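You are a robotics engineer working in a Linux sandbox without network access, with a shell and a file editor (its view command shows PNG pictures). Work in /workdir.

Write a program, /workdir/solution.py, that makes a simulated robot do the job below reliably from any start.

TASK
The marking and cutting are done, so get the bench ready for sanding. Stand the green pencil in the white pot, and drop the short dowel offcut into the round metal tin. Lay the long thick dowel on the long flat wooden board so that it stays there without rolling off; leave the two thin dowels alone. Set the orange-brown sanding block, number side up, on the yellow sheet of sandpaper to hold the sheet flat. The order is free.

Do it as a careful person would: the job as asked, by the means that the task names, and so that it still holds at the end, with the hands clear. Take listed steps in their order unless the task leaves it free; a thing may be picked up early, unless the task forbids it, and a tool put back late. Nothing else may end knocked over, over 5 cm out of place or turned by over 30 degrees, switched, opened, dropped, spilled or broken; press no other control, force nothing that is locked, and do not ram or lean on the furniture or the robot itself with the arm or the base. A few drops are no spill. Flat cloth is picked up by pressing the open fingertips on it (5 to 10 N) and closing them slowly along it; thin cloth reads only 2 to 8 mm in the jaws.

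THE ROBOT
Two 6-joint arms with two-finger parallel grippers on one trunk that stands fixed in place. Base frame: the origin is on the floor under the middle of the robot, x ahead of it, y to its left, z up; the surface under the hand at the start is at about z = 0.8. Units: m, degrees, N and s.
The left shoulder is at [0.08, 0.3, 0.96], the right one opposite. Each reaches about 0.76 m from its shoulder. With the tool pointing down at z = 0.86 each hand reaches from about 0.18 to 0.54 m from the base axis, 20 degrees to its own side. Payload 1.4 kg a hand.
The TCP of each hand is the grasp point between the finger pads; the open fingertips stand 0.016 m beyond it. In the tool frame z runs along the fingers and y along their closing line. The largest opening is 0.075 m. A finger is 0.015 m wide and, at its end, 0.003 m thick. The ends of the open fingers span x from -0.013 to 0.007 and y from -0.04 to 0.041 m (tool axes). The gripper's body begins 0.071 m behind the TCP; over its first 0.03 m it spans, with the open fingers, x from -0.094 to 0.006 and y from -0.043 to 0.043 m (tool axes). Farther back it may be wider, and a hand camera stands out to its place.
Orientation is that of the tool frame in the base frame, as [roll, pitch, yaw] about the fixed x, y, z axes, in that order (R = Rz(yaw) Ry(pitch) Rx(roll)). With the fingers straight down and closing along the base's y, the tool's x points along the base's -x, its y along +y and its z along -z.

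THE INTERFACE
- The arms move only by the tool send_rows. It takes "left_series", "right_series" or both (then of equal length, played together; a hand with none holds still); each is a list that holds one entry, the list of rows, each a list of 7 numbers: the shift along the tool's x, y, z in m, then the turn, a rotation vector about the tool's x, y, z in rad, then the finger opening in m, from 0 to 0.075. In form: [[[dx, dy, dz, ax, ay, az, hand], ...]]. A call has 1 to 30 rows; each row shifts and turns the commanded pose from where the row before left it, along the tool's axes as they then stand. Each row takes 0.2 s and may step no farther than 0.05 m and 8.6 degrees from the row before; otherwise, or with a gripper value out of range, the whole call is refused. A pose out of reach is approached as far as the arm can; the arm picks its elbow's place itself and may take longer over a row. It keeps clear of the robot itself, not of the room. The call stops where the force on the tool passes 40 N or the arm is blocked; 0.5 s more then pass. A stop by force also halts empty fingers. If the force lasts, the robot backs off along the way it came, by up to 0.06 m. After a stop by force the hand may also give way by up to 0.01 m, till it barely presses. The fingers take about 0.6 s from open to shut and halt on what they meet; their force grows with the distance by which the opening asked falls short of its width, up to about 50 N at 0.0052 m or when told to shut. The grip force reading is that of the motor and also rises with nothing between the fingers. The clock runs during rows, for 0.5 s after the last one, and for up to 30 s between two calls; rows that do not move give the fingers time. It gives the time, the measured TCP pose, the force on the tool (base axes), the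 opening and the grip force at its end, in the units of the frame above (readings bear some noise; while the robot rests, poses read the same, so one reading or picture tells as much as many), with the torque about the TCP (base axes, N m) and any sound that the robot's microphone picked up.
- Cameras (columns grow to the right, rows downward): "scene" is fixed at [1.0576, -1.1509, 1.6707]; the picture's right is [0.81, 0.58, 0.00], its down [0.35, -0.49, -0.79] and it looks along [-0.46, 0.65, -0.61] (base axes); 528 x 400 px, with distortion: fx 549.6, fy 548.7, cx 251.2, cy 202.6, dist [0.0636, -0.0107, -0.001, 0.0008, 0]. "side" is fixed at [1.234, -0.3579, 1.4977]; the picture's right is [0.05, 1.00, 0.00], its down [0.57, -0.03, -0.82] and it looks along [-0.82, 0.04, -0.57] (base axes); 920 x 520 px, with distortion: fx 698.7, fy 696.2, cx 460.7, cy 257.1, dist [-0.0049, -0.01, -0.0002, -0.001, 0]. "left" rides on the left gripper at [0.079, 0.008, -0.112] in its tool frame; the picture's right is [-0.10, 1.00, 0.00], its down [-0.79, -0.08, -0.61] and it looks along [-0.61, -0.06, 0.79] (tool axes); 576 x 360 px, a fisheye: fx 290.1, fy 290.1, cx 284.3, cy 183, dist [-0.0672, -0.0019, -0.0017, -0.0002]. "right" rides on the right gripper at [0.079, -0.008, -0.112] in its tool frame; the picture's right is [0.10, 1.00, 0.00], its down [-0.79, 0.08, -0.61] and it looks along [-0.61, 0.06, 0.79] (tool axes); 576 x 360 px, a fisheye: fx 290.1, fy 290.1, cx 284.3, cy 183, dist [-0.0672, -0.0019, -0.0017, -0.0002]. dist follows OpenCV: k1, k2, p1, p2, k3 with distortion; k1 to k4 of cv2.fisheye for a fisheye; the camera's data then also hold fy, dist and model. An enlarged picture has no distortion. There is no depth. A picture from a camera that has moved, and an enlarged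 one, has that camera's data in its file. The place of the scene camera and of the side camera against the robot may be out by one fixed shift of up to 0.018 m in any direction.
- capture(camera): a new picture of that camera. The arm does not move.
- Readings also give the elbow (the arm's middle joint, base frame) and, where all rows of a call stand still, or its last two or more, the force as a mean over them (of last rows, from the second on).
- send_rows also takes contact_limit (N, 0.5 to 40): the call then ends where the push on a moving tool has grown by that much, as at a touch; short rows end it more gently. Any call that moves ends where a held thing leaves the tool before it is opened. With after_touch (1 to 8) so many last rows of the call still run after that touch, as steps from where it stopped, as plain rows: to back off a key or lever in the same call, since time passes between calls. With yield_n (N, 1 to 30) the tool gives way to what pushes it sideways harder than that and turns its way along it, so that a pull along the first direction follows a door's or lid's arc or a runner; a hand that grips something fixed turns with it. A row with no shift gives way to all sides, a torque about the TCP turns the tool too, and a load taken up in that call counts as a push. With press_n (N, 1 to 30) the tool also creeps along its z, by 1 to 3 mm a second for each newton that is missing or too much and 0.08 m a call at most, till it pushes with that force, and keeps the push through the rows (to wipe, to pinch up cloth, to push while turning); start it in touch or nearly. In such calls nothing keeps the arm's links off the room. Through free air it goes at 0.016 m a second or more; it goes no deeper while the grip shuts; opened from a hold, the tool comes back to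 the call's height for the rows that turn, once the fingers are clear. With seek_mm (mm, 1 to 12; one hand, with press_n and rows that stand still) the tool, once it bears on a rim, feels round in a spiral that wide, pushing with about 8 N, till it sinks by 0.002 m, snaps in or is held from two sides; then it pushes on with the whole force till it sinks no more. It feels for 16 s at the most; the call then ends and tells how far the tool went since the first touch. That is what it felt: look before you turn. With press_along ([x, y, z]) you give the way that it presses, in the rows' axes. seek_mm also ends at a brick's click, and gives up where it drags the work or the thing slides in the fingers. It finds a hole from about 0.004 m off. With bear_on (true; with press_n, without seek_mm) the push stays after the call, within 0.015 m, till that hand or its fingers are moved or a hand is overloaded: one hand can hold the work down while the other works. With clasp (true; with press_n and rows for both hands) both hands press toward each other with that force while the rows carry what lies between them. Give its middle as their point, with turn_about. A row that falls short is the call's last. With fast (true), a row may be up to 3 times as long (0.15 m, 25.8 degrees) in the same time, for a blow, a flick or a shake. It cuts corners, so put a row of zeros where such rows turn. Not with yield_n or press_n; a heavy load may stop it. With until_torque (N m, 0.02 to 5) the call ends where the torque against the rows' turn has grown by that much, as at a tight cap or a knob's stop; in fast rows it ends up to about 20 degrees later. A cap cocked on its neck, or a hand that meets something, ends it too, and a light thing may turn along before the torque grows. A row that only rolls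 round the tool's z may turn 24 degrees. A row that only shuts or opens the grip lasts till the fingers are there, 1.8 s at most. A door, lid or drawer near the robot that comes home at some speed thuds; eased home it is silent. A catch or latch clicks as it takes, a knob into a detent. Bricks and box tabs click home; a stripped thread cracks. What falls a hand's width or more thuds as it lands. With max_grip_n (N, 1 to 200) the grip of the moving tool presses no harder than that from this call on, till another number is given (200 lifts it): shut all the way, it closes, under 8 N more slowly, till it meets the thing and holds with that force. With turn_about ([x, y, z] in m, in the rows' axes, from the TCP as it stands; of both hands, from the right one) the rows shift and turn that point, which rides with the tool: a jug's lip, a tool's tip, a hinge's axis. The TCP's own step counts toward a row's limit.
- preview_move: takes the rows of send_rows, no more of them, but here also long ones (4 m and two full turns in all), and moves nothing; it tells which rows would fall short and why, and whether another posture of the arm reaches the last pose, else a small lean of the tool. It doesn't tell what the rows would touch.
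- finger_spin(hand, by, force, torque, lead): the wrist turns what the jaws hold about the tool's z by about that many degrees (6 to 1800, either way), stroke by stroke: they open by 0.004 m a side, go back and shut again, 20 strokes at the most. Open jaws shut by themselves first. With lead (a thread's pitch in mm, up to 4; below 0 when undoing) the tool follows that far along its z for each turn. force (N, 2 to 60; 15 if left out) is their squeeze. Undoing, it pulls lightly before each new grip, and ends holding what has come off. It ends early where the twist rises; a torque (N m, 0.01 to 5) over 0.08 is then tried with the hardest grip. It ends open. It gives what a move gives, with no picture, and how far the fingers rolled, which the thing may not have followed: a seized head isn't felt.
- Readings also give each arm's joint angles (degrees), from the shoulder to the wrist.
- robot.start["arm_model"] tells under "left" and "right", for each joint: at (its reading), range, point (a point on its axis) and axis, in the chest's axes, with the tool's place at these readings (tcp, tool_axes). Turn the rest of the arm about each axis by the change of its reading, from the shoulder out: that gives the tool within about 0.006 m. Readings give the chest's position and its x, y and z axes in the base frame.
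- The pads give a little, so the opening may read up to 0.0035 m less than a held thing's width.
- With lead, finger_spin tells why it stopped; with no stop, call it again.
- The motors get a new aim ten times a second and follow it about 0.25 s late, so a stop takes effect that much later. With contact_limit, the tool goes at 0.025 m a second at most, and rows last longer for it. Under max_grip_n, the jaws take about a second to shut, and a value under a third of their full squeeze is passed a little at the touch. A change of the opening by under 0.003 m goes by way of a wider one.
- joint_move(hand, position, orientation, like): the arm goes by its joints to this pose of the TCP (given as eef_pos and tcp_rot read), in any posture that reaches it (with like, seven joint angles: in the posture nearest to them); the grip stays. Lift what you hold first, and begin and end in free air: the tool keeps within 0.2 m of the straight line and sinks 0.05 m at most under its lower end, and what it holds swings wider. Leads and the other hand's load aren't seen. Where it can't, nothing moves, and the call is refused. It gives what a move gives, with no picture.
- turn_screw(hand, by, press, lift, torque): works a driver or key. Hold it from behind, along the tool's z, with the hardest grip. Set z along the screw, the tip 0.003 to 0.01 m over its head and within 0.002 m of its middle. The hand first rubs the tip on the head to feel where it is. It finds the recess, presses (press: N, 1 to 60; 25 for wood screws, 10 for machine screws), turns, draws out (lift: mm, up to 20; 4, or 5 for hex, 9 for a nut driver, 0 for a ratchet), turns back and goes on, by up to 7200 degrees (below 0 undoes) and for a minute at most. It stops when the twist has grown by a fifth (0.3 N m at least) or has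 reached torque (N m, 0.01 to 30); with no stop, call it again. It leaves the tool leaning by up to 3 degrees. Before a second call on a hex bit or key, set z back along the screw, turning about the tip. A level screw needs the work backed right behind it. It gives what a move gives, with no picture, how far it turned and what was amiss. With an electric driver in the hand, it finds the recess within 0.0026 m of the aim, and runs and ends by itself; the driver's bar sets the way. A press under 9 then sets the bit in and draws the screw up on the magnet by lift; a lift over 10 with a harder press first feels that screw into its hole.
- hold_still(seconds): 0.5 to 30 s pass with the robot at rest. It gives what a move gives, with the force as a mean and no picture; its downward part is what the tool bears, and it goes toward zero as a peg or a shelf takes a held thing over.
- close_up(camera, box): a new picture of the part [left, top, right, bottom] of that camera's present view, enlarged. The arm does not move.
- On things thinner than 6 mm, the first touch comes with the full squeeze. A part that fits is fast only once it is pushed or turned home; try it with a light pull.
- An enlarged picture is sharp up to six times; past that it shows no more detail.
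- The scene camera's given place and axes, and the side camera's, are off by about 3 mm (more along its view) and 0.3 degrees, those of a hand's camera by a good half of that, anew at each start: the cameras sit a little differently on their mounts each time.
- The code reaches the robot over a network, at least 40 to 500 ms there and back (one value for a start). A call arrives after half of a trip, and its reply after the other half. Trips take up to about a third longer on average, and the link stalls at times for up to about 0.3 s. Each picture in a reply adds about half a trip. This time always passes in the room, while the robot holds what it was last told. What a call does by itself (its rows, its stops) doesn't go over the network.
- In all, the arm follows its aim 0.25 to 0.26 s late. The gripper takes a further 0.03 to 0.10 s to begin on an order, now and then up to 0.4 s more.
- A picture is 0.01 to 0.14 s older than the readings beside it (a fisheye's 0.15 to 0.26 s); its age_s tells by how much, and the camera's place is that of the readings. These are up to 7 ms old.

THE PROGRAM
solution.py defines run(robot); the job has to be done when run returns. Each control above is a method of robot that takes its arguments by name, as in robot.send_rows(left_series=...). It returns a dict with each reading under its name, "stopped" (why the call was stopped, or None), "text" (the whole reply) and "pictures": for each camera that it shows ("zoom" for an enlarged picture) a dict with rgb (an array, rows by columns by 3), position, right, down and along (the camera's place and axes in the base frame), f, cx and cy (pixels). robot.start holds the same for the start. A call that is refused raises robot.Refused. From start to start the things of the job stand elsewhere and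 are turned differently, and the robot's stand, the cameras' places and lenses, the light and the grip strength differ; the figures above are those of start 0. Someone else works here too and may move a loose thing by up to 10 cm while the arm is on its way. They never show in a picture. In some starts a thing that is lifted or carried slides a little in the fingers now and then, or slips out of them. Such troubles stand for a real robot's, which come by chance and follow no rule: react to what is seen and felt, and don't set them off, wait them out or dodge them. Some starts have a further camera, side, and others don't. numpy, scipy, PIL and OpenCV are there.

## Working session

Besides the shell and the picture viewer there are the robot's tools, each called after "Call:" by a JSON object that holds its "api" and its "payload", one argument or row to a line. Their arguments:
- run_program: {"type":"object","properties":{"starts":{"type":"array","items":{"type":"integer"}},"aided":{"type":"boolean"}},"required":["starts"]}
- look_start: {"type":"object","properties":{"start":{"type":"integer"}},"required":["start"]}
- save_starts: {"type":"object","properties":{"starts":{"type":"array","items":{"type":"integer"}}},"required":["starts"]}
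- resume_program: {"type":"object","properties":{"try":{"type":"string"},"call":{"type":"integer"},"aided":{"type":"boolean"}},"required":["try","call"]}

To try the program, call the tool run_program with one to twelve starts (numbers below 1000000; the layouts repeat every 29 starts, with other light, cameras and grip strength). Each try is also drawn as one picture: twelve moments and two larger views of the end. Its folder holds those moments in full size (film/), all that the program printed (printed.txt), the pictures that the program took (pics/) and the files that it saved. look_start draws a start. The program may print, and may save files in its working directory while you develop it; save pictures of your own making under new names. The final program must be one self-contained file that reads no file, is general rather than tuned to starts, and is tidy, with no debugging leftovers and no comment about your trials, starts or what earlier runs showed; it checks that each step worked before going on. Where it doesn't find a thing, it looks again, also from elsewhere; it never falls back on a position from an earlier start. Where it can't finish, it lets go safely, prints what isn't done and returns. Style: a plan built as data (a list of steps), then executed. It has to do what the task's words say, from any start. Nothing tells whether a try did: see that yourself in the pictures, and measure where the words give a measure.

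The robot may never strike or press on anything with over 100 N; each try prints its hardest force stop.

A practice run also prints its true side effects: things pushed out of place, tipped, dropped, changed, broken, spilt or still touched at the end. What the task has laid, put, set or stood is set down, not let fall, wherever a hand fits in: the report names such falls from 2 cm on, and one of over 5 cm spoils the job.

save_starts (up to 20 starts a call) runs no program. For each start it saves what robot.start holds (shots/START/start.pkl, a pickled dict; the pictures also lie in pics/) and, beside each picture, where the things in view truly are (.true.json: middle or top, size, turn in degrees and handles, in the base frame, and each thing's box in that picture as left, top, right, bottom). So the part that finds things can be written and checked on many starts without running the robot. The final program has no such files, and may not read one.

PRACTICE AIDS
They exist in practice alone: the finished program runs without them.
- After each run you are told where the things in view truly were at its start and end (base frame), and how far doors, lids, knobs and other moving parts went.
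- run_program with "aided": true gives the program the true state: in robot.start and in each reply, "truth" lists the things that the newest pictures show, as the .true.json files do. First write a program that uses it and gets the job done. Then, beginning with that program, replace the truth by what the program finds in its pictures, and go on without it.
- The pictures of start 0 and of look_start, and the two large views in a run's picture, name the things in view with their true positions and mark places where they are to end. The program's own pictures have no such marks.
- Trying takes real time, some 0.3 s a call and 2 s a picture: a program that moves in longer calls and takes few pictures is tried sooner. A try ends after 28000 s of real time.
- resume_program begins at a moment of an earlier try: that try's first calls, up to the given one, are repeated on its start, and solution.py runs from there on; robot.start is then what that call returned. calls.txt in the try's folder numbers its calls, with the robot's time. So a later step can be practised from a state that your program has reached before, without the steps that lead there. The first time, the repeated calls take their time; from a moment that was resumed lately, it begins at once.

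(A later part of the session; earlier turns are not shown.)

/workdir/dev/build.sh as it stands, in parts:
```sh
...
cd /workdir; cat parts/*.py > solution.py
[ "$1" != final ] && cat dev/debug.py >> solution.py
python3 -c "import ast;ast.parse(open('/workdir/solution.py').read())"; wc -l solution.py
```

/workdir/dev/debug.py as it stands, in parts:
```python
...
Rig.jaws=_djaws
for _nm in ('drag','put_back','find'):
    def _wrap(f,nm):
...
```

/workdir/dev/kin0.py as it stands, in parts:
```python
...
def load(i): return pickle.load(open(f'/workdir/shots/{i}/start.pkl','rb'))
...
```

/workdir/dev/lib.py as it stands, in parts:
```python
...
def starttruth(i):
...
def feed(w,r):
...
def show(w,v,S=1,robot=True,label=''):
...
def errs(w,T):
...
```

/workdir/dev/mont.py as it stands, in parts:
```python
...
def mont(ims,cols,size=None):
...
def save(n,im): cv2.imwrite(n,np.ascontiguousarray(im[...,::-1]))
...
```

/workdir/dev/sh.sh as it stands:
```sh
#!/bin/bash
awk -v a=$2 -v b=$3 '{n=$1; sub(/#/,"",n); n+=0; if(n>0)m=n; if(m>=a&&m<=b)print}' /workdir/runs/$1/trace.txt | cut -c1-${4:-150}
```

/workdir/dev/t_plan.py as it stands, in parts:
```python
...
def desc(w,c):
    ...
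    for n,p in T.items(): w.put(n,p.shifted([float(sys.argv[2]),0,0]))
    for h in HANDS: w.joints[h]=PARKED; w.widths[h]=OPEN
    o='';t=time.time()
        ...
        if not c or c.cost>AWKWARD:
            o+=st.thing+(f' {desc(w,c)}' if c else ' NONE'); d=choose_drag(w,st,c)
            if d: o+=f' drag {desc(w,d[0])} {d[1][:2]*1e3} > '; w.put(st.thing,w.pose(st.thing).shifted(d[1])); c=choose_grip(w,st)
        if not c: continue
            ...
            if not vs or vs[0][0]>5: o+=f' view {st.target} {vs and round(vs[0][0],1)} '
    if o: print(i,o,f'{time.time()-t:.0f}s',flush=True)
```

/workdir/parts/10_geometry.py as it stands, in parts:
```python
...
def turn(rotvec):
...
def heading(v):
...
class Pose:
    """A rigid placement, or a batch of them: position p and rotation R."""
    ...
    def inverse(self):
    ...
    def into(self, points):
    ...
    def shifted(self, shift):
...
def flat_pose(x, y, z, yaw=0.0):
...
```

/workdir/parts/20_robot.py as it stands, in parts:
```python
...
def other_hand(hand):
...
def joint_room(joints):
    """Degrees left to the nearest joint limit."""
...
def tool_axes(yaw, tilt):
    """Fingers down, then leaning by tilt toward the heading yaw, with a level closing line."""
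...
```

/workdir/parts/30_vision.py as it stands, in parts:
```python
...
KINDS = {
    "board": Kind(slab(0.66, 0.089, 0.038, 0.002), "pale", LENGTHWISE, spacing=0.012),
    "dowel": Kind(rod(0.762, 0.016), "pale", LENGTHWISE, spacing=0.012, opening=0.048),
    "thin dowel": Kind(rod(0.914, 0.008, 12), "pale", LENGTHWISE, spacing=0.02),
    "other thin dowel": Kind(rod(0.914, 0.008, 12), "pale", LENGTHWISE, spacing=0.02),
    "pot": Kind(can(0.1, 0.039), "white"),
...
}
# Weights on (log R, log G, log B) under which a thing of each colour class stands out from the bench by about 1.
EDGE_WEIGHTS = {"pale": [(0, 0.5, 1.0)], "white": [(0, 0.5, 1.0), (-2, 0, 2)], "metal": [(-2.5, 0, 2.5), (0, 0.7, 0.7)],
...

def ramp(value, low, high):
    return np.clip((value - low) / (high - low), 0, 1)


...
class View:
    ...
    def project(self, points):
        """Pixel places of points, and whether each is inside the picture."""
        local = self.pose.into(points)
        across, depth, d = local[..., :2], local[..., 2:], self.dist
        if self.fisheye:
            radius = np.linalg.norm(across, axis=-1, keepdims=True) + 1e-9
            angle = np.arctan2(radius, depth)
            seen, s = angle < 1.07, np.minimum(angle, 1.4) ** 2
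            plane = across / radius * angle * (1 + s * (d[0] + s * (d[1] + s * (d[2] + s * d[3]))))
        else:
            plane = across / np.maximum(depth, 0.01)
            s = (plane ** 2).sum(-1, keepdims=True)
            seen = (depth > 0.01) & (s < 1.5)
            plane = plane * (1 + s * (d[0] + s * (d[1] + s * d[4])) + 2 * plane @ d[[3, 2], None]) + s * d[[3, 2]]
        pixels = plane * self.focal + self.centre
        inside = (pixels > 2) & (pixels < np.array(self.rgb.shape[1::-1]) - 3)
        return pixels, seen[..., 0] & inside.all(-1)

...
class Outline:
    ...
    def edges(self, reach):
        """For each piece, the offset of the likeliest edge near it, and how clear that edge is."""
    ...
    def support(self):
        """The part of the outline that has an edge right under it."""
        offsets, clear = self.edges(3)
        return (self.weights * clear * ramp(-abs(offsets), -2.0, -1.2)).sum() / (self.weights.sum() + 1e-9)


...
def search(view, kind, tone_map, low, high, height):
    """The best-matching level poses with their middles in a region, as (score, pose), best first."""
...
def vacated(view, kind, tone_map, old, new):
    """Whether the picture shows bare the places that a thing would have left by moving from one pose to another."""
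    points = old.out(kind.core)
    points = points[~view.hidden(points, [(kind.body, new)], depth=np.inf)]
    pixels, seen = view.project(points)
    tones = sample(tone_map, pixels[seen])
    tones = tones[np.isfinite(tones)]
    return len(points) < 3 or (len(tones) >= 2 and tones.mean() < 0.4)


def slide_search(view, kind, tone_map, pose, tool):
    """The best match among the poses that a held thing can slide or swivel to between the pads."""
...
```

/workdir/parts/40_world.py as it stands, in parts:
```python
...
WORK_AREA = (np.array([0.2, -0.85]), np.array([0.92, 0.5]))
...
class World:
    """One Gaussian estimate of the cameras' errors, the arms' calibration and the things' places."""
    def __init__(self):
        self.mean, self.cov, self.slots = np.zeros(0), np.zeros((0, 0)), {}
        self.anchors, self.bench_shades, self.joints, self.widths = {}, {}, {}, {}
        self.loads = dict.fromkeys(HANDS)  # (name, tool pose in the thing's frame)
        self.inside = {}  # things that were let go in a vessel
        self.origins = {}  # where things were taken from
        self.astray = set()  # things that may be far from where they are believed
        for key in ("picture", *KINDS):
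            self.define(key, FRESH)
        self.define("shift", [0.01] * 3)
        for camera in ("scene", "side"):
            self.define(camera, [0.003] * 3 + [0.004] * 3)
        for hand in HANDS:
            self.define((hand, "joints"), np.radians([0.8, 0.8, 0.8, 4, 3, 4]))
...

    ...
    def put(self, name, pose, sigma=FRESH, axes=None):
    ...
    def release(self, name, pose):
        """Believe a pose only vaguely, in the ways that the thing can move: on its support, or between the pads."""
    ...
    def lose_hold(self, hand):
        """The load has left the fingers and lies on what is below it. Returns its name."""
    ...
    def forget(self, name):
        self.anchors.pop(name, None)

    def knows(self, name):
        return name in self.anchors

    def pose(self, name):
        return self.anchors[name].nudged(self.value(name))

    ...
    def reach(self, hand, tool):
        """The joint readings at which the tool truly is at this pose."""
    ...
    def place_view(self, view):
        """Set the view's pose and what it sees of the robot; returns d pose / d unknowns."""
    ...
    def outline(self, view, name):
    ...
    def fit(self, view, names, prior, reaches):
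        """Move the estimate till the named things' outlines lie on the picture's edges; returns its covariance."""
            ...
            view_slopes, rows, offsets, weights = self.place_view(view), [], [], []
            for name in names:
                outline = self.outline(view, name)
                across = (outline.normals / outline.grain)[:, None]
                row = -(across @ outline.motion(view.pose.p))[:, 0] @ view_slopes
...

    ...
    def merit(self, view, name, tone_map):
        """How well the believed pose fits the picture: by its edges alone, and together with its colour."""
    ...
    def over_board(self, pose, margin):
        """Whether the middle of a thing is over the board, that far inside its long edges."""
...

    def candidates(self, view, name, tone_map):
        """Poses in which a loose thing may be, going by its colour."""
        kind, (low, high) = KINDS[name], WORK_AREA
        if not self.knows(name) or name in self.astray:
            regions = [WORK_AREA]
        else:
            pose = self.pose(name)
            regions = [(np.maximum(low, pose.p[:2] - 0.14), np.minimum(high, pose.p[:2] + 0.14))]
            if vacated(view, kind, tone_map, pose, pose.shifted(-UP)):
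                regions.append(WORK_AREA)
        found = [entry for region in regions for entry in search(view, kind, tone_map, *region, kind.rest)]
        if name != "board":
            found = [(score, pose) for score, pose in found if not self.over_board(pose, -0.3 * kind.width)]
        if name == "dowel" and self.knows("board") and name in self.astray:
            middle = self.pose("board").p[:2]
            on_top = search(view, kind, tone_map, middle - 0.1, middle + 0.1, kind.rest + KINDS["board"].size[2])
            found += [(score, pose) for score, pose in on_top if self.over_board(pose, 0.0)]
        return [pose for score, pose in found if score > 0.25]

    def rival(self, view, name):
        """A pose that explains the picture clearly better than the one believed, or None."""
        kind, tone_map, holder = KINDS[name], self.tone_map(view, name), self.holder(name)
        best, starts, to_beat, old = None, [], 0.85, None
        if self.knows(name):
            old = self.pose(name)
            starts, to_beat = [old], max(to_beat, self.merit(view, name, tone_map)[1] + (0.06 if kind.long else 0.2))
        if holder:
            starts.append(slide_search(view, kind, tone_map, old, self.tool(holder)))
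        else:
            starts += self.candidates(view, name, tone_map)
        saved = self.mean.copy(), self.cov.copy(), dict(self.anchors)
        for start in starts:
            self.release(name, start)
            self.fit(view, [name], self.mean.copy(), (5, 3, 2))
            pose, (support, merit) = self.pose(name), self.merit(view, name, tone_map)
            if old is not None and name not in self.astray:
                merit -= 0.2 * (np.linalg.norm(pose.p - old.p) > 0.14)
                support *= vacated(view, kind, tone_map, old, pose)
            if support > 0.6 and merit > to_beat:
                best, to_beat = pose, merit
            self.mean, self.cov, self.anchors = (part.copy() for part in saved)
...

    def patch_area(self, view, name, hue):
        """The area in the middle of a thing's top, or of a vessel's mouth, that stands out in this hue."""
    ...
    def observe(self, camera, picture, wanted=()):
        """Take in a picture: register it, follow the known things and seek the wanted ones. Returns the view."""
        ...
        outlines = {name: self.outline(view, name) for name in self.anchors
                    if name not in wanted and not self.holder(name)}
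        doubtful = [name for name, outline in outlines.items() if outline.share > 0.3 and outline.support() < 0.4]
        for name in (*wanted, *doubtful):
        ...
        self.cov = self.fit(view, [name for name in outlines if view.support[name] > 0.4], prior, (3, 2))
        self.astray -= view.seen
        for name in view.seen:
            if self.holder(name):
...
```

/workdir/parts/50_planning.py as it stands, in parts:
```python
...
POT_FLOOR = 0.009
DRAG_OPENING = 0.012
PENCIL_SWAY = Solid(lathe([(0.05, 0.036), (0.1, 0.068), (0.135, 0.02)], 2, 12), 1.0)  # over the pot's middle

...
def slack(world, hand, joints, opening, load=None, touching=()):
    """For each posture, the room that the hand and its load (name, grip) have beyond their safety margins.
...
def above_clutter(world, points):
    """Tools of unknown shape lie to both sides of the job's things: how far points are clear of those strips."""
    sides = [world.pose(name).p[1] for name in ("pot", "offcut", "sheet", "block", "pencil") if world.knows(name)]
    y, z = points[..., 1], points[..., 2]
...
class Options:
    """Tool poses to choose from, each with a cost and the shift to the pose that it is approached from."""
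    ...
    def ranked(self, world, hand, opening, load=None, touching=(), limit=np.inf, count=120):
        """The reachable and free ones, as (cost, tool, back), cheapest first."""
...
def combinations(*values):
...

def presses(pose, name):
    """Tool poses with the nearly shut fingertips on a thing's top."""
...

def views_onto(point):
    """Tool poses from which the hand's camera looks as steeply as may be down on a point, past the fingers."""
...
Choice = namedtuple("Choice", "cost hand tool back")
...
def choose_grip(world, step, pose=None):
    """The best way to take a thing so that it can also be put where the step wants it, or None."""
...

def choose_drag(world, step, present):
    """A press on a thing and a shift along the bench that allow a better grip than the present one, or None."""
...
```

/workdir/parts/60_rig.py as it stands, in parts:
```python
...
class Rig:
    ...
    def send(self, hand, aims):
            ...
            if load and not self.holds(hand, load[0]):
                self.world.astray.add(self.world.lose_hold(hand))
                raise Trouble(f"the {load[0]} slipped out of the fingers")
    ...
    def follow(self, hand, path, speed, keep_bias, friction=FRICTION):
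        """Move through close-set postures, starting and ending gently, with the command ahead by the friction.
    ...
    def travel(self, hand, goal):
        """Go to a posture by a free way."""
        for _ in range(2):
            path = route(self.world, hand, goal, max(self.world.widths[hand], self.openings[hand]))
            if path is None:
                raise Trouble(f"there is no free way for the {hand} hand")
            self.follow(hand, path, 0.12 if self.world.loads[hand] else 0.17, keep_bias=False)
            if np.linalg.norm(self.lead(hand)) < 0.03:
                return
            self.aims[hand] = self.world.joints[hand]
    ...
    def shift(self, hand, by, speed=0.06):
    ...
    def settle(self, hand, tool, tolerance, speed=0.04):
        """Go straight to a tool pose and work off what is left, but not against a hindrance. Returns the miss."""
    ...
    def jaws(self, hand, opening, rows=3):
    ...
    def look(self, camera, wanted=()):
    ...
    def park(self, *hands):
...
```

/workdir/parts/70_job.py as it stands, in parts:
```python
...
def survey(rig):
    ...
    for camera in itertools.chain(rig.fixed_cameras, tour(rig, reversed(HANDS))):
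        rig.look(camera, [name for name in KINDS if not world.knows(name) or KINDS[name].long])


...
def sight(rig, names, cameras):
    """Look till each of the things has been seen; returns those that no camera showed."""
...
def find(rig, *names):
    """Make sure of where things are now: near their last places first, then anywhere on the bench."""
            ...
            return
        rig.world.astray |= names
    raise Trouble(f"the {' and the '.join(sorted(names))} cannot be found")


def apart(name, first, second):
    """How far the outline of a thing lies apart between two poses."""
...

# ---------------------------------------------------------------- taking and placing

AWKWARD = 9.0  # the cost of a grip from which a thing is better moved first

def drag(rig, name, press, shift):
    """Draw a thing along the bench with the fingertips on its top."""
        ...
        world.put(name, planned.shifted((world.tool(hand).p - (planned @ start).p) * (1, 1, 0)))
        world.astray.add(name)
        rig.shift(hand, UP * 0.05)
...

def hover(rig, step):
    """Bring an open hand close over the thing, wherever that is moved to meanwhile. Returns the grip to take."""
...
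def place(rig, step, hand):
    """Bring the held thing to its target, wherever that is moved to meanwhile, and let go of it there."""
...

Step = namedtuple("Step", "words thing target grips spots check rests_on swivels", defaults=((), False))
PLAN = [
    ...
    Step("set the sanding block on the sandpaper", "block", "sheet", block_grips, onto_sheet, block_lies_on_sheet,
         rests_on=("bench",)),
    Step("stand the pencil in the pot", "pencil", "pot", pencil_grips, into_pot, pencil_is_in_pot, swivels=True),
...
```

Call:
{"api": "resume_program", "payload": {
  "try": "010_start93",
  "call": 106,
  "aided": true
}}

```text
start 93: the program ran to its end; ended at 279 s after 9 calls; force stops 0; side effects: none; picture: runs/011_start93/film.png
truly, at the start (base frame, m): pencil middle [0.57, -0.41, 0.804], turned 90.0 degrees; pen pot middle [0.638, -0.644, 0.85], turned 31.0 degrees; dowel end middle [0.643, -0.517, 0.815], turned 57.0 degrees; scrap tin middle [0.657, -0.343, 0.835], turned 28.0 degrees; thick four-spot dowel middle [0.495, -0.283, 0.816], turned 92.0 degrees; backer board top top [0.381, -0.382, 0.838], turned 93.0 degrees; coarse sanding block middle [0.694, 0.007, 0.816], turned 89.0 degrees; sandpaper sheet middle [0.62, -0.16, 0.8], its own corners [[0.699, -0.204, 0.8], [0.679, -0.091, 0.8], [0.541, -0.115, 0.8], [0.561, -0.229, 0.8]], 100% lying open; tape measure middle [0.39, 0.27, 0.833], turned 110.0 degrees; sander switch middle [0.501, 0.457, 0.887], slid to 0.0 (shut 0.0, open 0.016); palm sander middle [0.465, 0.474, 0.867], turned 164.0 degrees; battery pack middle [0.389, 0.518, 0.885], turned 162.0 degrees; backer board middle [0.381, -0.382, 0.819], turned 93.0 degrees; fine sanding block middle [0.75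, 0.28, 0.816], turned 82.0 degrees; cordless drill middle [0.449, -0.908, 0.936], turned -62.0 degrees; battery pack middle [0.448, -0.906, 0.823], turned -62.0 degrees
truly, at the end (base frame, m): pencil middle [0.57, -0.41, 0.804], turned 90.0 degrees; pen pot middle [0.638, -0.644, 0.85], turned 31.0 degrees; dowel end middle [0.643, -0.517, 0.815], turned 57.0 degrees; scrap tin middle [0.657, -0.343, 0.835], turned 28.0 degrees; thick four-spot dowel middle [0.382, -0.383, 0.854], turned 93.0 degrees; backer board top top [0.381, -0.382, 0.838], turned 93.0 degrees; coarse sanding block middle [0.694, 0.007, 0.816], turned 89.0 degrees; sandpaper sheet middle [0.62, -0.16, 0.8], its own corners [[0.699, -0.204, 0.8], [0.679, -0.091, 0.8], [0.541, -0.115, 0.8], [0.561, -0.229, 0.8]], 100% lying open; backer board middle [0.381, -0.382, 0.819], turned 93.0 degrees; fine sanding block middle [0.75, 0.28, 0.816], turned 82.0 degrees; thin dowel middle [0.797, -0.29, 0.808], turned 90.0 degrees; tape measure middle [0.39, 0.27, 0.833], turned 110.0 degrees; thin dowel middle [0.836, -0.32, 0.808], turned 90.0 degrees
truly, parts that move: sander switch slides from 0 (shut) to 16 (open) mm: 0 at the start, 0 to 0 on the way, 0 at the end; drill direction switch slides from -6 (shut) to 6 (open) mm: 6 at the start, 6 to 6 on the way, 6 at the end
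start [687.8  27.5 855.7] [6.4, -3.2, 1.9] None ([0.694, 0.007, 0.816], 89.0)
press 4 [696.1  24.2 855. ] [10.8, -4.7, 3.9] None ([0.694, 0.007, 0.816], 89.0)
drag 4 [679.3  22.1 853.5] [7.8, -2.6, 4.9] None ([0.694, 0.007, 0.816], 89.0)
press 8 [682.   20.5 852. ] [3.7, -1.2, 7.0] None ([0.694, 0.007, 0.816], 89.0)
drag 8 [671.8  13.5 860.4] [0.1, 0.7, -0.5] stopped in row 7 (left hand): the arm was blocked (hand on something outside); the commanded pose is now the measured one ([0.694, 0.007, 0.816], 89.0)
t: 278.7
left_eef_pos: [0.6718, 0.0135, 0.8604]
left_tcp_rot: [177.5, 67.7, 149.4]
left_force: [0.1, 0.7, -0.5]
left_ft_torque: [-0.02, -0.14, 0.01]
left_width: 0.0123
left_grasp_force: 0.0
left_joint angles: [24.4, 57.6, 0.0, 71.9, -17.1, 86.7, -2.4]
left_elbow: [0.2812, 0.1991, 1.102]
right_eef_pos: [0.316, -0.2993, 1.0592]
right_tcp_rot: [-179.9, 15.1, -180.0]
right_force: [-0.5, -0.3, -0.9]
right_ft_torque: [0.0, -0.03, -0.04]
right_width: 0.0483
right_grasp_force: 0.1
right_joint angles: [0.2, -5.1, 0.0, 90.4, 79.5, 90.1, 0.1]
right_elbow: [0.057, -0.3001, 1.223]
left joints allow a turn
```

```bash
cd /workdir/dev && export OPENBLAS_NUM_THREADS=1 && ./sh.sh 010_start93 0 22 200 | grep -v travel; ./sh.sh 010_start102 0 22 200 | grep -v travel; python - <<'E'
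import pickle,glob
for d in sorted(glob.glob('/workdir/runs/*/log.pkl')):
    L=pickle.load(open(d,'rb')); print(d.split('/')[-2],[e[1]['camera'][:2] for e in L if isinstance(e,tuple) and e[0]=='capture'][:9],list(L[0][2]['pictures']) if isinstance(L[0],tuple) else '')
E
```

```text
#5 t10 scene 4.5s 999999999-7 moved ['board', 'dowel', 'thin dowel', 'other thin dowel', 'pot', 'tin', 'block', 'sheet', 'pencil', 'offcut'] pencil[-0.9  7.8 -0. ]
#6 t10 side 2.3s 99959999999 moved ['grey block', 'pot'] pencil[-0.   6.2 -0. ]
#8 t20 left 1.6s 99948-9997- moved [] pencil[-0.1  6.3 -0. ]
#10 t25 left 1.1s 9983--9973- moved [] pencil[-0.   6.2 -0. ]
#13 t32 right 2.8s 99818889997 moved ['offcut'] pencil[-0.   5.7 -0. ] offcut[-128.3  996.9   -0. ]
#15 t38 right 1.6s 999769999-- moved [] pencil[ 0.1  5.1 -0. ] offcut[-128.2  997.8   -0. ]
#17 t44 right 1.6s 9994-89998- moved [] pencil[-0.   5.1 -0. ] offcut[-128.6  997.    -0. ]
#18 find ['dowel', 'board']
#19 t50 scene 1.0s 9999699999- moved [] pencil[ 0.   5.1 -0. ] offcut[-128.6  996.7   -0. ]
#20 jaws 48 -> 47.9 grip 0.1 moved [-1.8  0.1 -0.2]
#22 t58 right 0.6s 9997-9899-- moved [] pencil[ 0.   5.7 -0. ] offcut[-128.5  996.5   -0. ]
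#5 t9 scene 3.8s 999-99999-9 moved ['board', 'dowel', 'thin dowel', 'pot', 'tin', 'block', 'sheet', 'pencil', 'offcut'] pencil[ 0.5 -9.9 -0. ] board[-0.2 -8.6  0. ]
#6 t9 side 1.9s 999799999-8 moved ['thin dowel', 'other thin dowel'] pencil[ 0.5 -9.9 -0. ]
#8 t18 left 2.5s 999499999-- moved [] pencil[ 0.3 -9.5 -0. ]
#10 t23 left 2.2s 9986-999--- moved [] pencil[ 0.3 -9.6 -0. ]
#13 t31 right 3.1s 99968999972 moved ['grey block'] pencil[ 0.  -9.1 -0. ]
#15 t37 right 1.8s 999879-9904 moved [] pencil[-0.1 -9.6 -0. ]
#17 t43 right 1.8s 9999-989-0- moved [] pencil[-0.1 -9.6 -0. ]
#18 find ['dowel', 'board']
#19 t49 scene 1.0s 999-89999-9 moved [] pencil[-0.  -9.6 -0. ]
#20 jaws 48 -> 47.9 grip 0.0 moved [-1.3  0.8 -0.6]
#22 t56 right 0.5s 999--9-99-- moved [] pencil[-0.1 -9.6 -0. ]
003_start0 [] 
004_start12 [] 
004_start18 [] 
004_start4 [] 
004_start9 [] 
005_start0 ['sc', 'si', 'ri', 'ri', 'ri', 'le', 'le', 'ri', 'ri'] ['scene', 'right', 'left', 'side']
006_start0 ['sc', 'si', 'le', 'le', 'ri', 'ri', 'ri', 'sc', 'ri'] ['scene', 'right', 'left', 'side']
006_start1 ['sc', 'si', 'le', 'le', 'ri', 'ri', 'ri', 'sc', 'ri'] ['scene', 'right', 'left', 'side']
006_start3 ['sc', 'si', 'le', 'le', 'ri', 'ri', 'ri', 'sc', 'ri'] ['scene', 'right', 'left', 'side']
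006_start4 ['sc', 'si', 'le', 'le', 'ri', 'ri', 'ri', 'sc', 'ri'] ['scene', 'right', 'left', 'side']
007_start60 ['sc', 'si', 'le', 'le', 'ri', 'ri', 'ri', 'sc', 'ri'] ['scene', 'right', 'left', 'side']
007_start63 ['sc', 'si', 'le', 'le', 'ri', 'ri', 'ri', 'sc', 'ri'] ['scene', 'right', 'left', 'side']
007_start65 ['sc', 'si', 'le', 'le', 'ri', 'ri', 'ri', 'sc', 'ri'] ['scene', 'right', 'left', 'side']
007_start66 ['sc', 'si', 'le', 'le', 'ri', 'ri', 'ri', 'sc', 'ri'] ['scene', 'right', 'left', 'side']
007_start68 ['sc', 'si', 'le', 'le', 'ri', 'ri', 'ri', 'sc', 'ri'] ['scene', 'right', 'left', 'side']
007_start69 ['sc', 'si', 'le', 'le', 'ri', 'ri', 'ri', 'sc', 'ri'] ['scene', 'right', 'left', 'side']
007_start71 ['sc', 'si', 'le', 'le', 'ri', 'ri', 'ri', 'sc', 'ri'] ['scene', 'right', 'left', 'side']
007_start72 ['sc', 'si', 'le', 'le', 'ri', 'ri', 'ri', 'sc', 'ri'] ['scene', 'right', 'left', 'side']
010_start102 ['sc', 'si', 'le', 'le', 'ri', 'ri', 'ri', 'sc', 'ri'] ['scene', 'right', 'left', 'side']
010_start103 ['sc', 'si', 'le', 'le', 'ri', 'ri', 'ri', 'sc', 'ri'] ['scene', 'right', 'left', 'side']
010_start105 ['sc', 'si', 'le', 'le', 'ri', 'ri', 'ri', 'sc', 'ri'] ['scene', 'right', 'left', 'side']
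010_start71 ['sc', 'si', 'le', 'le', 'ri', 'ri', 'ri', 'sc', 'ri'] ['scene', 'right', 'left', 'side']
010_start92 ['sc', 'si', 'le', 'le', 'ri', 'ri', 'ri', 'sc', 'ri'] ['scene', 'right', 'left', 'side']
010_start93 ['sc', 'si', 'le', 'le', 'ri', 'ri', 'ri', 'sc', 'ri'] ['scene', 'right', 'left', 'side']
```

```bash
cd /workdir/dev && export OPENBLAS_NUM_THREADS=1 && python - <<'E'
import sys,glob,cv2
from mont import mont,save
ims=[cv2.imread(f'/workdir/runs/{r}/v{n:03d}.jpg')[...,::-1] for r,n in (('010_start93',13),('010_start102',13),('010_start102',15),('010_start105',161))]
save('/workdir/viz/a.png',mont(ims,2,(720,450)))
E
```

```text
(no output)
```

View /workdir/viz/a.png

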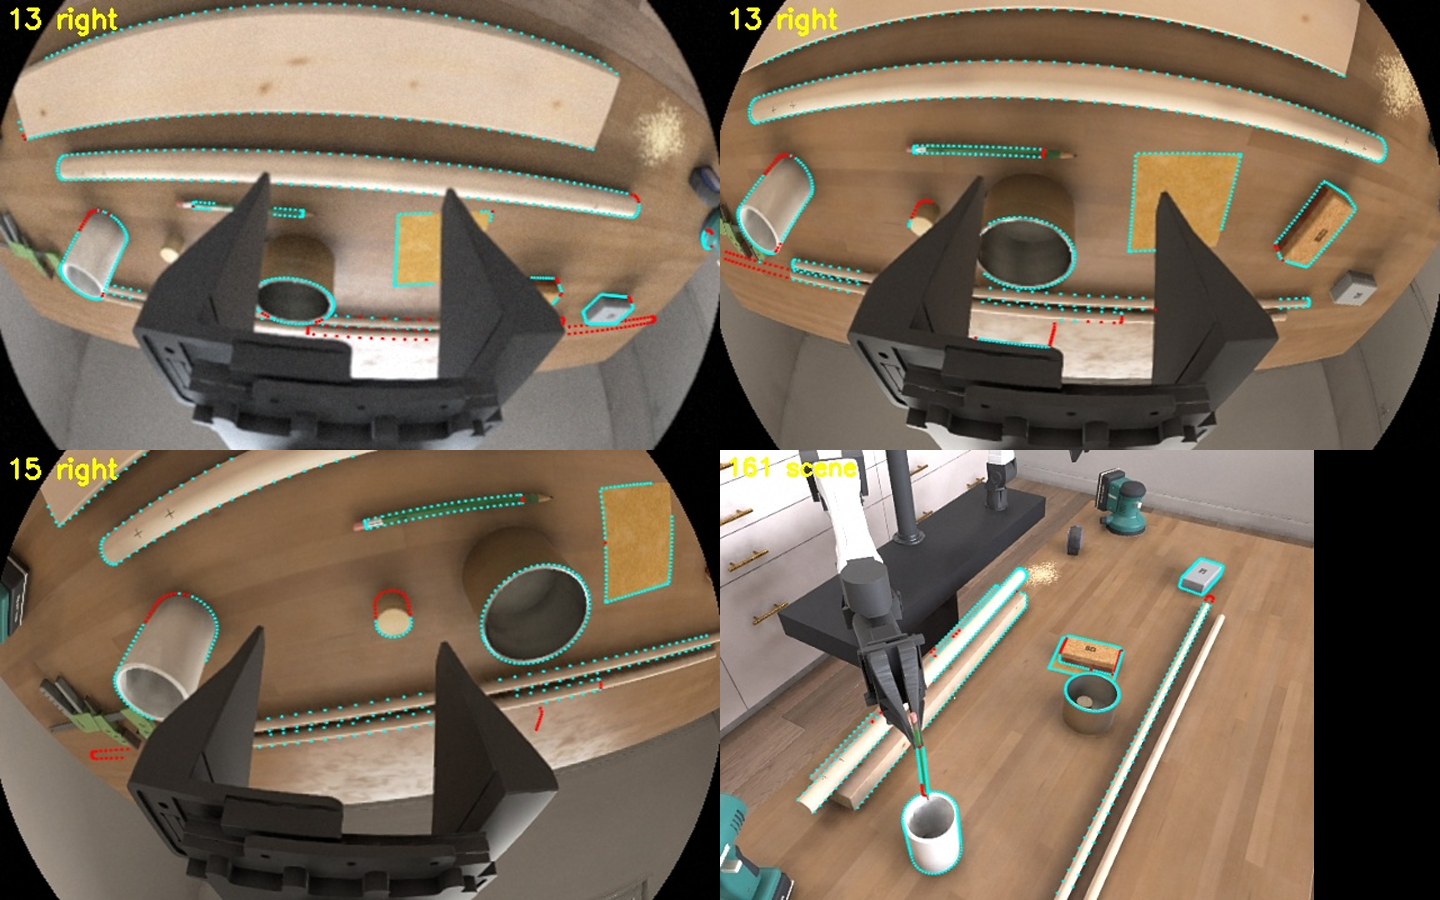

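```bash
cd /workdir && cp -r parts parts_v2 && python - <<'E'
import re
def sub(f,a,b,n=1):
    s=open('parts/'+f).read(); assert s.count(a)>=1,(f,a); s=s.replace(a,b) if n==0 else s.replace(a,b,n); open('parts/'+f,'w').write(s)
# vision
sub('30_vision.py',"seen, s = angle < 1.07, np.minimum(angle, 1.4) ** 2","seen, s = (angle < 1.07) & (np.hypot(radius, depth) < HAND_SIGHT), np.minimum(angle, 1.4) ** 2")
sub('30_vision.py',"\n\ndef ramp(","\nHAND_SIGHT = 0.6  # a hand's camera shows farther things too coarsely\n\n\ndef ramp(")
sub('30_vision.py','''        """The part of the outline that has an edge right under it."""
        offsets, clear = self.edges(3)
        return (self.weights * clear * ramp(-abs(offsets), -2.0, -1.2)).sum() / (self.weights.sum() + 1e-9)''',
'''        """The part of the outline that has an edge right under it; a thing's foot, often in shade, counts less."""
        offsets, clear = self.edges(3)
        weights = self.weights * (0.4 + 0.6 * ramp(self.points[:, 2] - BENCH_Z, 0.005, 0.028))
        return (weights * clear * ramp(-abs(offsets), -2.0, -1.2)).sum() / (weights.sum() + 1e-9)''')
sub('30_vision.py',"(len(tones) >= 2 and tones.mean() < 0.4)","(len(tones) >= 2 and (tones > 0.5).mean() < 0.25)")
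# world
sub('40_world.py','''        self.astray = set()  # things that may be far from where they are believed
''','''        self.astray = set(KINDS)  # things that may be far from where they are believed
        self.sightings = {name: [] for name in KINDS}  # (place, merit) of what looked like a stray thing
''')
sub('40_world.py','''        self.anchors.pop(name, None)
''','''        self.anchors.pop(name, None)
        self.lose_track(name)

    def lose_track(self, name):
        self.astray.add(name)
        self.sightings[name] = []
''')
s=open('parts/40_world.py').read()
a=s.index("    def candidates(self"); b=s.index("    def patch_area(")
s=s[:a]+'''    def candidates(self, view, name, tone_map):
        """Poses in which a loose thing may be, going by its colour."""
        kind, (low, high) = KINDS[name], WORK_AREA
        if name not in self.astray:
            middle = self.pose(name).p[:2]
            low, high = np.maximum(low, middle - 0.14), np.minimum(high, middle + 0.14)
        found = search(view, kind, tone_map, low, high, kind.rest)
        if name != "board":
            found = [(score, pose) for score, pose in found if not self.over_board(pose, -0.3 * kind.width)]
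        if name == "dowel" and self.knows("board") and name in self.astray:
            middle = self.pose("board").p[:2]
            on_top = search(view, kind, tone_map, middle - 0.1, middle + 0.1, kind.rest + KINDS["board"].size[2])
            found += [(score, pose) for score, pose in on_top if self.over_board(pose, 0.0)]
        return [pose for score, pose in found if score > 0.25]

    def backing(self, name, pose):
        """How much earlier pictures speak for a small stray thing being at this place."""
        if name not in self.astray or KINDS[name].long:
            return 0.0
        return sum(merit for place, merit in self.sightings[name] if np.linalg.norm(place - pose.p) < 0.03)

    def rival(self, view, name):
        """A pose that explains the pictures clearly better than the one believed, or None."""
        kind, tone_map, holder = KINDS[name], self.tone_map(view, name), self.holder(name)
        best, starts, to_beat, old, sighted = None, [], 0.0, None, []
        if self.knows(name):
            old = self.pose(name)
            starts = [old]
            to_beat = self.merit(view, name, tone_map)[1] + self.backing(name, old) + (0.06 if kind.long else 0.2)
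        if holder:
            starts.append(slide_search(view, kind, tone_map, old, self.tool(holder)))
        else:
            starts += self.candidates(view, name, tone_map)
        saved = self.mean.copy(), self.cov.copy(), dict(self.anchors)
        for start in starts:
            self.release(name, start)
            self.fit(view, [name], self.mean.copy(), (5, 3, 2))
            pose, (support, merit) = self.pose(name), self.merit(view, name, tone_map)
            if support > 0.6 and merit > 0.85 and (name in self.astray or vacated(view, kind, tone_map, old, pose)):
                if all(np.linalg.norm(place - pose.p) > 0.03 for place, _ in sighted):
                    sighted.append((pose.p, merit))
                merit += self.backing(name, pose) - (8 * apart(name, old, pose) if holder else 0)
                if merit > to_beat:
                    best, to_beat = pose, merit
            self.mean, self.cov, self.anchors = (part.copy() for part in saved)
            self.place_view(view)
        self.sightings[name] += sighted
        return best

'''+s[b:]
open('parts/40_world.py','w').write(s)
sub('40_world.py',"outline.share > 0.3 and outline.support() < 0.4]","outline.share > 0.4 and outline.support() < 0.35]")
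# move apart() to vision
s=open('parts/70_job.py').read()
a=s.index("def apart("); b=s.index("# ---------------------------------------------------------------- taking and placing")
ap=s[a:b]; s=s[:a]+s[b:]; open('parts/70_job.py','w').write(s)
sub('30_vision.py',"def ramp(",ap+"def ramp(")
sub('70_job.py','''        rig.look(camera, [name for name in KINDS if not world.knows(name) or KINDS[name].long])
''','''        world.astray = set(KINDS)
        rig.look(camera, KINDS)
    world.astray = {name for name in KINDS if not world.knows(name)}
''')
sub('70_job.py',"        rig.world.astray |= names\n","        for name in names:\n            rig.world.lose_track(name)\n")
sub('70_job.py',"world.astray.add(name)","world.lose_track(name)",0)
sub('60_rig.py',"self.world.astray.add(self.world.lose_hold(hand))","self.world.lose_track(self.world.lose_hold(hand))")
sub('50_planning.py','("pot", "offcut", "sheet", "block", "pencil")','("pot", "sheet", "block")')
# nudge instead of drag
s=open('parts/50_planning.py').read()
a=s.index("def presses("); b=s.index("def views_onto(")
s=s[:a]+'''def pokes(end, across):
    """Tool poses with the shut fingertips just before a block's end, whose frame has x pointing into the block."""
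    yaw, tilt = combinations(np.arange(-80, 81, 10), np.arange(20, 56, 5))
    R = tool_axes(yaw, tilt)
    tools = end @ Pose(np.array([-0.007, across, -0.002]) - TIP * R[:, :, 2], R)
    return Options(tools, (tilt / 45) ** 2, 0.05 * UP - 0.02 * end.R[:, 0])


'''+s[b:]
a=s.index("def choose_drag(")
s=s[:a]+'''def choose_push(world, step, present):
    """A push on a block's end that swings it about a far corner, to where it can be gripped better than at present.

    Returns the poke to begin with and the poses that the tool then goes through, or None."""
    name, best, least = step.thing, None, present.cost if present else np.inf
    pose, (length, width, _) = world.pose(name), KINDS[name].size
    for yaw, side, angle in itertools.product((0, 180), (-1, 1), (25, 40, 55)):
        end = pose @ flat_pose(0, 0, 0, yaw) @ Pose((-length / 2, 0, 0))
        pivot = end @ Pose((length, side * (width / 2 + 0.015), 0))
        swing = pivot @ Pose(R=turn(np.outer(np.radians(np.linspace(0, side * angle, 5)), UP))) @ pivot.inverse()
        swung = (swing @ pose)[-1]
        on_sheet = abs(world.pose("sheet").into(swung.out(KINDS[name].dots))) < KINDS["sheet"].size / 2
        grip = choose_grip(world, step, swung)
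        total = (grip.cost if grip else np.inf) + angle / 20 + 5 * on_sheet[:, :2].all(1).any()
        for hand in HANDS:
            for cost, tool, back in pokes(end, -side * 0.015).ranked(world, hand, 0.0, limit=least - total):
                stroke = swing @ tool.shifted(0.007 * end.R[:, 0])
                joints, load = world.reach(hand, stroke), (name, pose.inverse() @ stroke[0])
                if (total + cost < least and joint_room(joints).min() > 4
                        and slack(world, hand, joints, 0.0, load, ("bench",)).min() > 0.005):
                    best, least = (Choice(cost, hand, tool, back), stroke), total + cost
    return best
'''
s=s.replace("DRAG_OPENING = 0.012\n","")
open('parts/50_planning.py','w').write(s)
s=open('parts/70_job.py').read()
a=s.index("def drag("); b=s.index("def hover(")
s=s[:a]+'''def push(rig, name, poke, stroke):
    """Swing a thing round on the bench with the shut fingertips."""
    world, hand = rig.world, poke.hand
    planned = world.pose(name)
    rig.park(other_hand(hand))
    rig.jaws(hand, 0.0)
    rig.travel(hand, world.reach(hand, poke.tool.shifted(poke.back)))
    if not sight(rig, [name], (hand, *rig.fixed_cameras)) and apart(name, world.pose(name), planned) < 0.008:
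        moved = world.pose(name) @ planned.inverse()
        rig.settle(hand, (moved @ poke.tool).shifted(poke.back * (0.4, 0.4, 0)), 0.003)
        rig.follow(hand, np.vstack([world.joints[hand], world.reach(hand, moved @ stroke)]), 0.04, keep_bias=True)
        world.put(name, moved @ stroke[-1] @ stroke[0].inverse() @ planned)
        rig.shift(hand, stroke[-1].R @ stroke[0].R.T @ poke.back)
    rig.park(hand)
    find(rig, name)


'''+s[b:]
s=s.replace('''    for _ in range(2):
        choice = choose_grip(world, step)
        remedy = (choice is None or choice.cost > AWKWARD) and choose_drag(world, step, choice)
        if not remedy:
            break
        drag(rig, name, *remedy)
''','''    for _ in range(step.pushes):
        choice = choose_grip(world, step)
        remedy = (choice is None or choice.cost > AWKWARD) and choose_push(world, step, choice)
        if not remedy:
            break
        push(rig, name, *remedy)
''').replace('check rests_on swivels", defaults=((), False))','check rests_on swivels pushes", defaults=((), False, 0))').replace('rests_on=("bench",)),','rests_on=("bench",), pushes=3),')
open('parts/70_job.py','w').write(s)
s=open('dev/debug.py').read()
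s=s.replace("('drag','put_back','find')","('push','put_back','find')")
open('dev/debug.py','w').write(s)
s=open('dev/t_plan.py').read()
s=s.replace("d=choose_drag(w,st,c)","d=st.pushes and choose_push(w,st,c)").replace("o+=f' drag {desc(w,d[0])} {d[1][:2]*1e3} > '; w.put(st.thing,w.pose(st.thing).shifted(d[1])); c=choose_grip(w,st)","P=d[1][-1]@d[1][0].inverse()@w.pose(st.thing); o+=f' push {desc(w,d[0])} to {P.p[:2]*1e3} {heading(P.R[:,0])%180:.0f} > '; w.put(st.thing,P); c=choose_grip(w,st)")
s=s.replace("    for h in HANDS: w.joints","    w.put('thin dowel',flat_pose(T['sheet'].p[0]+.177+float(sys.argv[2]),T['sheet'].p[1]-.13,.808,90))\n    for h in HANDS: w.joints")
open('dev/t_plan.py','w').write(s)
E
cat > dev/t_survey.py <<'E'
# replay the survey of logged runs: python t_survey.py GLOB [noside]
from lib import *
skip=sys.argv[2:]
for d in sorted(glob.glob(f'/workdir/runs/{sys.argv[1]}/log.pkl')):
    L=pickle.load(open(d,'rb')); w=World(); n=0; t=time.time(); i=int(d.split('start')[1].split('/')[0]); o=''
    for e in L:
        if e[0]=='capture':
            n+=1; c=e[1]['camera']
            if n>7: break
            if c in skip: continue
            feed(w,e[2]); w.astray=set(KINDS); P={k:w.pose(k) for k in w.anchors}
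            v=w.observe(c,e[2]['pictures'][c],KINDS)
            o+=''.join(f' {c[:2]}:{k}:{apart(k,P[k],w.pose(k))*1e3:.0f}' for k in v.moved if k in P and 'thin' not in k and apart(k,P[k],w.pose(k))>.02)
    T=starttruth(i); d0=T['sheet'].p
    th=sorted(tuple(np.round((w.pose(k).p-d0)[:2]*1e3)) for k in w.anchors if 'thin' in k)
    print(i,f'{time.time()-t:.0f}s',' '.join(x for x in errs(w,T).replace('!!! ','!!!|').split('|')) if '!!!' in errs(w,T) or 'MISS' in errs(w,T) else 'ok',o,[(int(a),int(b)) for a,b in th],flush=True)
E
cd dev; export OPENBLAS_NUM_THREADS=1; (python t_survey.py "0[01][067]_*" > /tmp/a.txt 2>&1 & python t_survey.py "0[01][067]_*" side > /tmp/b.txt 2>&1; wait; cat /tmp/a.txt; echo; cat /tmp/b.txt)
```

```text
Traceback (most recent call last):
  File "/workdir/dev/t_survey.py", line 11, in <module>
    feed(w,e[2]); w.astray=set(KINDS); P={k:w.pose(k) for k in w.anchors}
    ~~~~^^^^^^^^
  File "/workdir/dev/lib.py", line 26, in feed
    T=Pose(np.array(r[h+'_eef_pos'])-SHOULDER[h],Rotation.from_euler('xyz',r[h+'_tcp_rot'],degrees=True).as_matrix())
                    ~^^^^^^^^^^^^^^
KeyError: 'right_eef_pos'

Traceback (most recent call last):
  File "/workdir/dev/t_survey.py", line 11, in <module>
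    feed(w,e[2]); w.astray=set(KINDS); P={k:w.pose(k) for k in w.anchors}
    ~~~~^^^^^^^^
  File "/workdir/dev/lib.py", line 26, in feed
    T=Pose(np.array(r[h+'_eef_pos'])-SHOULDER[h],Rotation.from_euler('xyz',r[h+'_tcp_rot'],degrees=True).as_matrix())
                    ~^^^^^^^^^^^^^^
KeyError: 'right_eef_pos'
```

```bash
cd /workdir/dev; export OPENBLAS_NUM_THREADS=1; python - <<'E'
s=open('t_survey.py').read()
s=s.replace("        if e[0]=='capture':","        if e[0]!='look' and 'right_eef_pos' in e[2]: feed(w,e[2])\n        if e[0]=='capture':").replace("            feed(w,e[2]); w.astray","            w.astray")
open('t_survey.py','w').write(s)
E
(python t_survey.py "0[01][067]_*" > /tmp/a.txt 2>&1 & python t_survey.py "0[01][067]_*" side > /tmp/b.txt 2>&1; wait; cat /tmp/a.txt; echo; cat /tmp/b.txt)
```

```text
Still running in the background as job /tmp/bash_jobs.1000/258852035e75 (pid 3704).
```

```bash
sleep 20; cat /tmp/a.txt; echo; cat /tmp/b.txt
```

```text
0 33s off [-8.6 20. ] pen 10 pot 4 off 1 tin 0 dow 0 boa 1 blo 1 she 1 gre 1 [other thin dowel MISSING]   [(169, -110)]
1 31s ok  si:pencil:29 ri:pencil:28 [(174, -128)]
3 33s ok  [(169, -137)]
4 30s ok  [(165, -136), (202, -306)]
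60 30s off [  0.  -14.1] pen 13!!! pot 2 off 0 tin 0 dow 1 boa 2 blo 1 she 1 gre 0   [(178, -154)]
63 30s off [-0.9  3.2] pen 29!!! pot 2 off 1 tin 1 dow 0 boa 1 blo 1 she 1 [grey block MISSING]   ri:pencil:25 [(176, -125)]
65 30s off [-12.2  -3.7] pen 5 pot 4 off 1 tin 1 dow 1 boa 1 blo 14!!! she 1 gre 610/10!!!   ri:grey block:436 [(165, -134)]
66 32s ok  [(173, -123)]
68 31s ok  [(175, -130), (214, -472)]
69 32s off [-0.1  1. ] pen 17!!! pot 2 off 1 tin 0 dow 1 boa 1 blo 1 she 0 gre 223/-14!!!   [(177, -130), (217, -5)]
71 32s off [-0.4 -6.6] pen 16!!! pot 4 off 0 tin 1 dow 1 boa 1 blo 0 she 1 gre 0   ri:pencil:22 [(177, -137)]
72 37s ok  [(178, -142)]
102 35s off [-5.4 -1.2] pen 9 pot 4 off 1 tin 1 dow 0 boa 0 blo 0 she 1 gre 637/5!!!   [(172, -131), (210, -482)]
103 34s off [-13.3   0.4] pen 11!!! pot 3 off 0 tin 1 dow 0 boa 1 blo 2 she 1 gre 1   [(164, -128)]
105 36s off [-1.4 -0. ] pen 10!!! pot 5 off 1 tin 1 dow 0 boa 1 blo 1 she 1 gre 0 [other thin dowel MISSING]   [(176, -129)]
71 32s ok  [(177, -137), (215, -336)]
92 32s ok  [(172, -202)]
93 30s ok  [(182, -131), (221, 293)]

0 26s off [-8.3 20.5] pen 9 pot 4 off 1 tin 1 dow 1 boa 1 blo 1 she 1 gre 2 [other thin dowel MISSING]   [(170, -108)]
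1 25s ok  [(175, -126)]
3 27s off [-9.7 -7.1] pen 3 pot 3 off 2 tin 1 dow 0 boa 4 blo 3 she 12!!! gre 5   [(169, -139)]
4 26s off [-13.4  -5.1] pen 4 pot 3 off 1 tin 0 dow 1 boa 1 blo 3 she 0 gre 3 [other thin dowel MISSING]   [(165, -139)]
60 26s off [  2.2 -14.7] pen 14!!! pot 6 off 2 tin 2 dow 0 boa 1 blo 2 she 1 gre 4   [(180, -158)]
63 25s off [-0.9  3.4] pen 5 pot 5 off 0 tin 1 dow 0 boa 1 blo 1 she 1 [grey block MISSING]   [(175, 30)]
65 25s off [-12.7  -6.3] pen 8 pot 4 off 2 tin 2 dow 1 boa 1 blo 0 she 23!!! gre 608/9!!!   le:sheet:23 ri:grey block:434 ri:pencil:21 [(165, -135)]
66 27s ok  [(173, -113)]
68 29s ok  [(175, -132)]
69 26s off [-1.2  0.6] pen 16!!! pot 2 off 0 tin 1 dow 0 boa 1 blo 0 she 0 [grey block MISSING]   [(177, -130)]
71 26s ok  [(178, -223)]
72 29s off [ 1.4 -9. ] pen 5 pot 4 off 1 tin 0 dow 1 boa 1 blo 1 she 1 gre 12!!!   ri:pencil:30 ri:pencil:40 [(179, -150)]
102 30s off [-5.4 -1.4] pen 9 pot 4 off 1 tin 1 dow 0 boa 0 blo 0 she 1 [grey block MISSING] [other thin dowel MISSING]   [(172, -47)]
103 29s off [-14.1  -0.2] pen 21!!! pot 2 off 0 tin 1 dow 0 boa 1 blo 2 she 0 gre 238/-17!!!   [(164, -130)]
105 32s off [-2.3 -0.5] pen 10 pot 5 off 1 tin 1 dow 1 boa 1 blo 1 she 1 gre 1 [other thin dowel MISSING]   [(176, -129)]
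71 28s ok  [(177, -225)]
92 26s ok  [(172, -200)]
93 25s off [3.1 2.1] pen 9 pot 3 off 1 tin 1 dow 3 boa 3 blo 9 she 2 [grey block MISSING]   [(180, -131), (220, 293)]
```

```bash
cd /workdir && python - <<'E'
def sub(f,a,b,n=1):
    s=open('parts/'+f).read(); assert s.count(a)>=1,(f,a); s=s.replace(a,b) if n==0 else s.replace(a,b,n); open('parts/'+f,'w').write(s)
sub('70_job.py','''        world.astray = set(KINDS)
        rig.look(camera, KINDS)
    world.astray = {name for name in KINDS if not world.knows(name)}
''','''        sought = [name for name in KINDS if name in world.astray or KINDS[name].long]
        rig.look(camera, [name for name in sought if camera not in HANDS or name not in BYSTANDERS])
''')
sub('30_vision.py','# Weights on (log R','BYSTANDERS = ("thin dowel", "other thin dowel", "grey block")\n# Weights on (log R')
sub('40_world.py','''        self.astray -= view.seen
''','''        self.astray -= {name for name in view.seen if KINDS[name].long or self.backing(name, self.pose(name)) > 2}
''')
sub('40_world.py','''                    if name not in wanted and not self.holder(name)}''','''                    if name not in (*wanted, *BYSTANDERS) and not self.holder(name)}''')
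s=open('dev/t_survey.py').read()
s=s.replace("w.astray=set(KINDS); ","").replace("v=w.observe(c,e[2]['pictures'][c],KINDS)","v=w.observe(c,e[2]['pictures'][c],[k for k in KINDS if (k in w.astray or KINDS[k].long) and (c not in HANDS or k not in BYSTANDERS)]); ims.append(show(w,v,robot=False,label=f'{i} {n} {c}'))").replace("; o=''","; o=''; ims=[]")
s+="    save(f'/workdir/viz/s{i}{len(skip)}.png',mont(ims,3,(576,360)))\n"
open('dev/t_survey.py','w').write(s)
E
cd dev; export OPENBLAS_NUM_THREADS=1; (python t_survey.py "007_start6[359]" > /tmp/a.txt 2>&1 & python t_survey.py "007_start6[359]" side > /tmp/b.txt 2>&1; wait; cat /tmp/a.txt; echo; cat /tmp/b.txt)
```

```text
63 15s off [-0.9  3.2] pen 5 pot 2 off 1 tin 1 dow 0 boa 1 blo 1 she 1 [grey block MISSING]   [(176, -124)]
65 12s off [-12.8  -3.5] pen 6 pot 3 off 1 tin 1 dow 0 boa 0 blo 0 she 0 [grey block MISSING]   [(165, -134)]
69 13s off [-0.6  0.6] pen 2 pot 2 off 1 tin 0 dow 1 boa 1 blo 0 she 0 [grey block MISSING]   [(177, -130), (216, -4)]

63 13s off [-0.9  3.4] pen 5 pot 5 off 0 tin 1 dow 0 boa 1 blo 1 she 1 [grey block MISSING]   [(175, 30)]
65 12s off [-12.9  -4.5] pen 6 pot 5 off 1 tin 1 dow 0 boa 0 blo 0 she 1 [grey block MISSING]   [(165, -134)]
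69 12s off [-1.   0.8] pen 2 pot 2 off 0 tin 0 dow 1 boa 0 blo 0 she 0 [grey block MISSING]   [(177, -130)]
```

```bash
cd /workdir/dev; export OPENBLAS_NUM_THREADS=1; (python t_plan.py "(5,6)" 0 > /tmp/a.txt 2>&1 & python t_plan.py "(5,6,18,27,2)" 0.015 > /tmp/b.txt 2>&1; wait; cat /tmp/a.txt; echo; cat /tmp/b.txt)
```

```text
5 block l c15 t49 r-10block l c15 t49 r-10 > c6 t49 r-10 |  3s
/workdir/parts/50_planning.py:283: RuntimeWarning: invalid value encountered in scalar subtract
  for cost, tool, back in pokes(end, -side * 0.015).ranked(world, hand, 0.0, limit=least - total):
6 block NONE 2s

/workdir/parts/50_planning.py:283: RuntimeWarning: invalid value encountered in scalar subtract
  for cost, tool, back in pokes(end, -side * 0.015).ranked(world, hand, 0.0, limit=least - total):
5 block NONE 3s
6 block NONE 2s
18 block r c10 t49 r-10block r c10 t49 r-10 > c1 t49 r-10 |  2s
27 block r c6 t48 r-5 > c1 t48 r-5 |  1s
2 block l c7 t48 r5 > c0 t48 r5 |  2s
```

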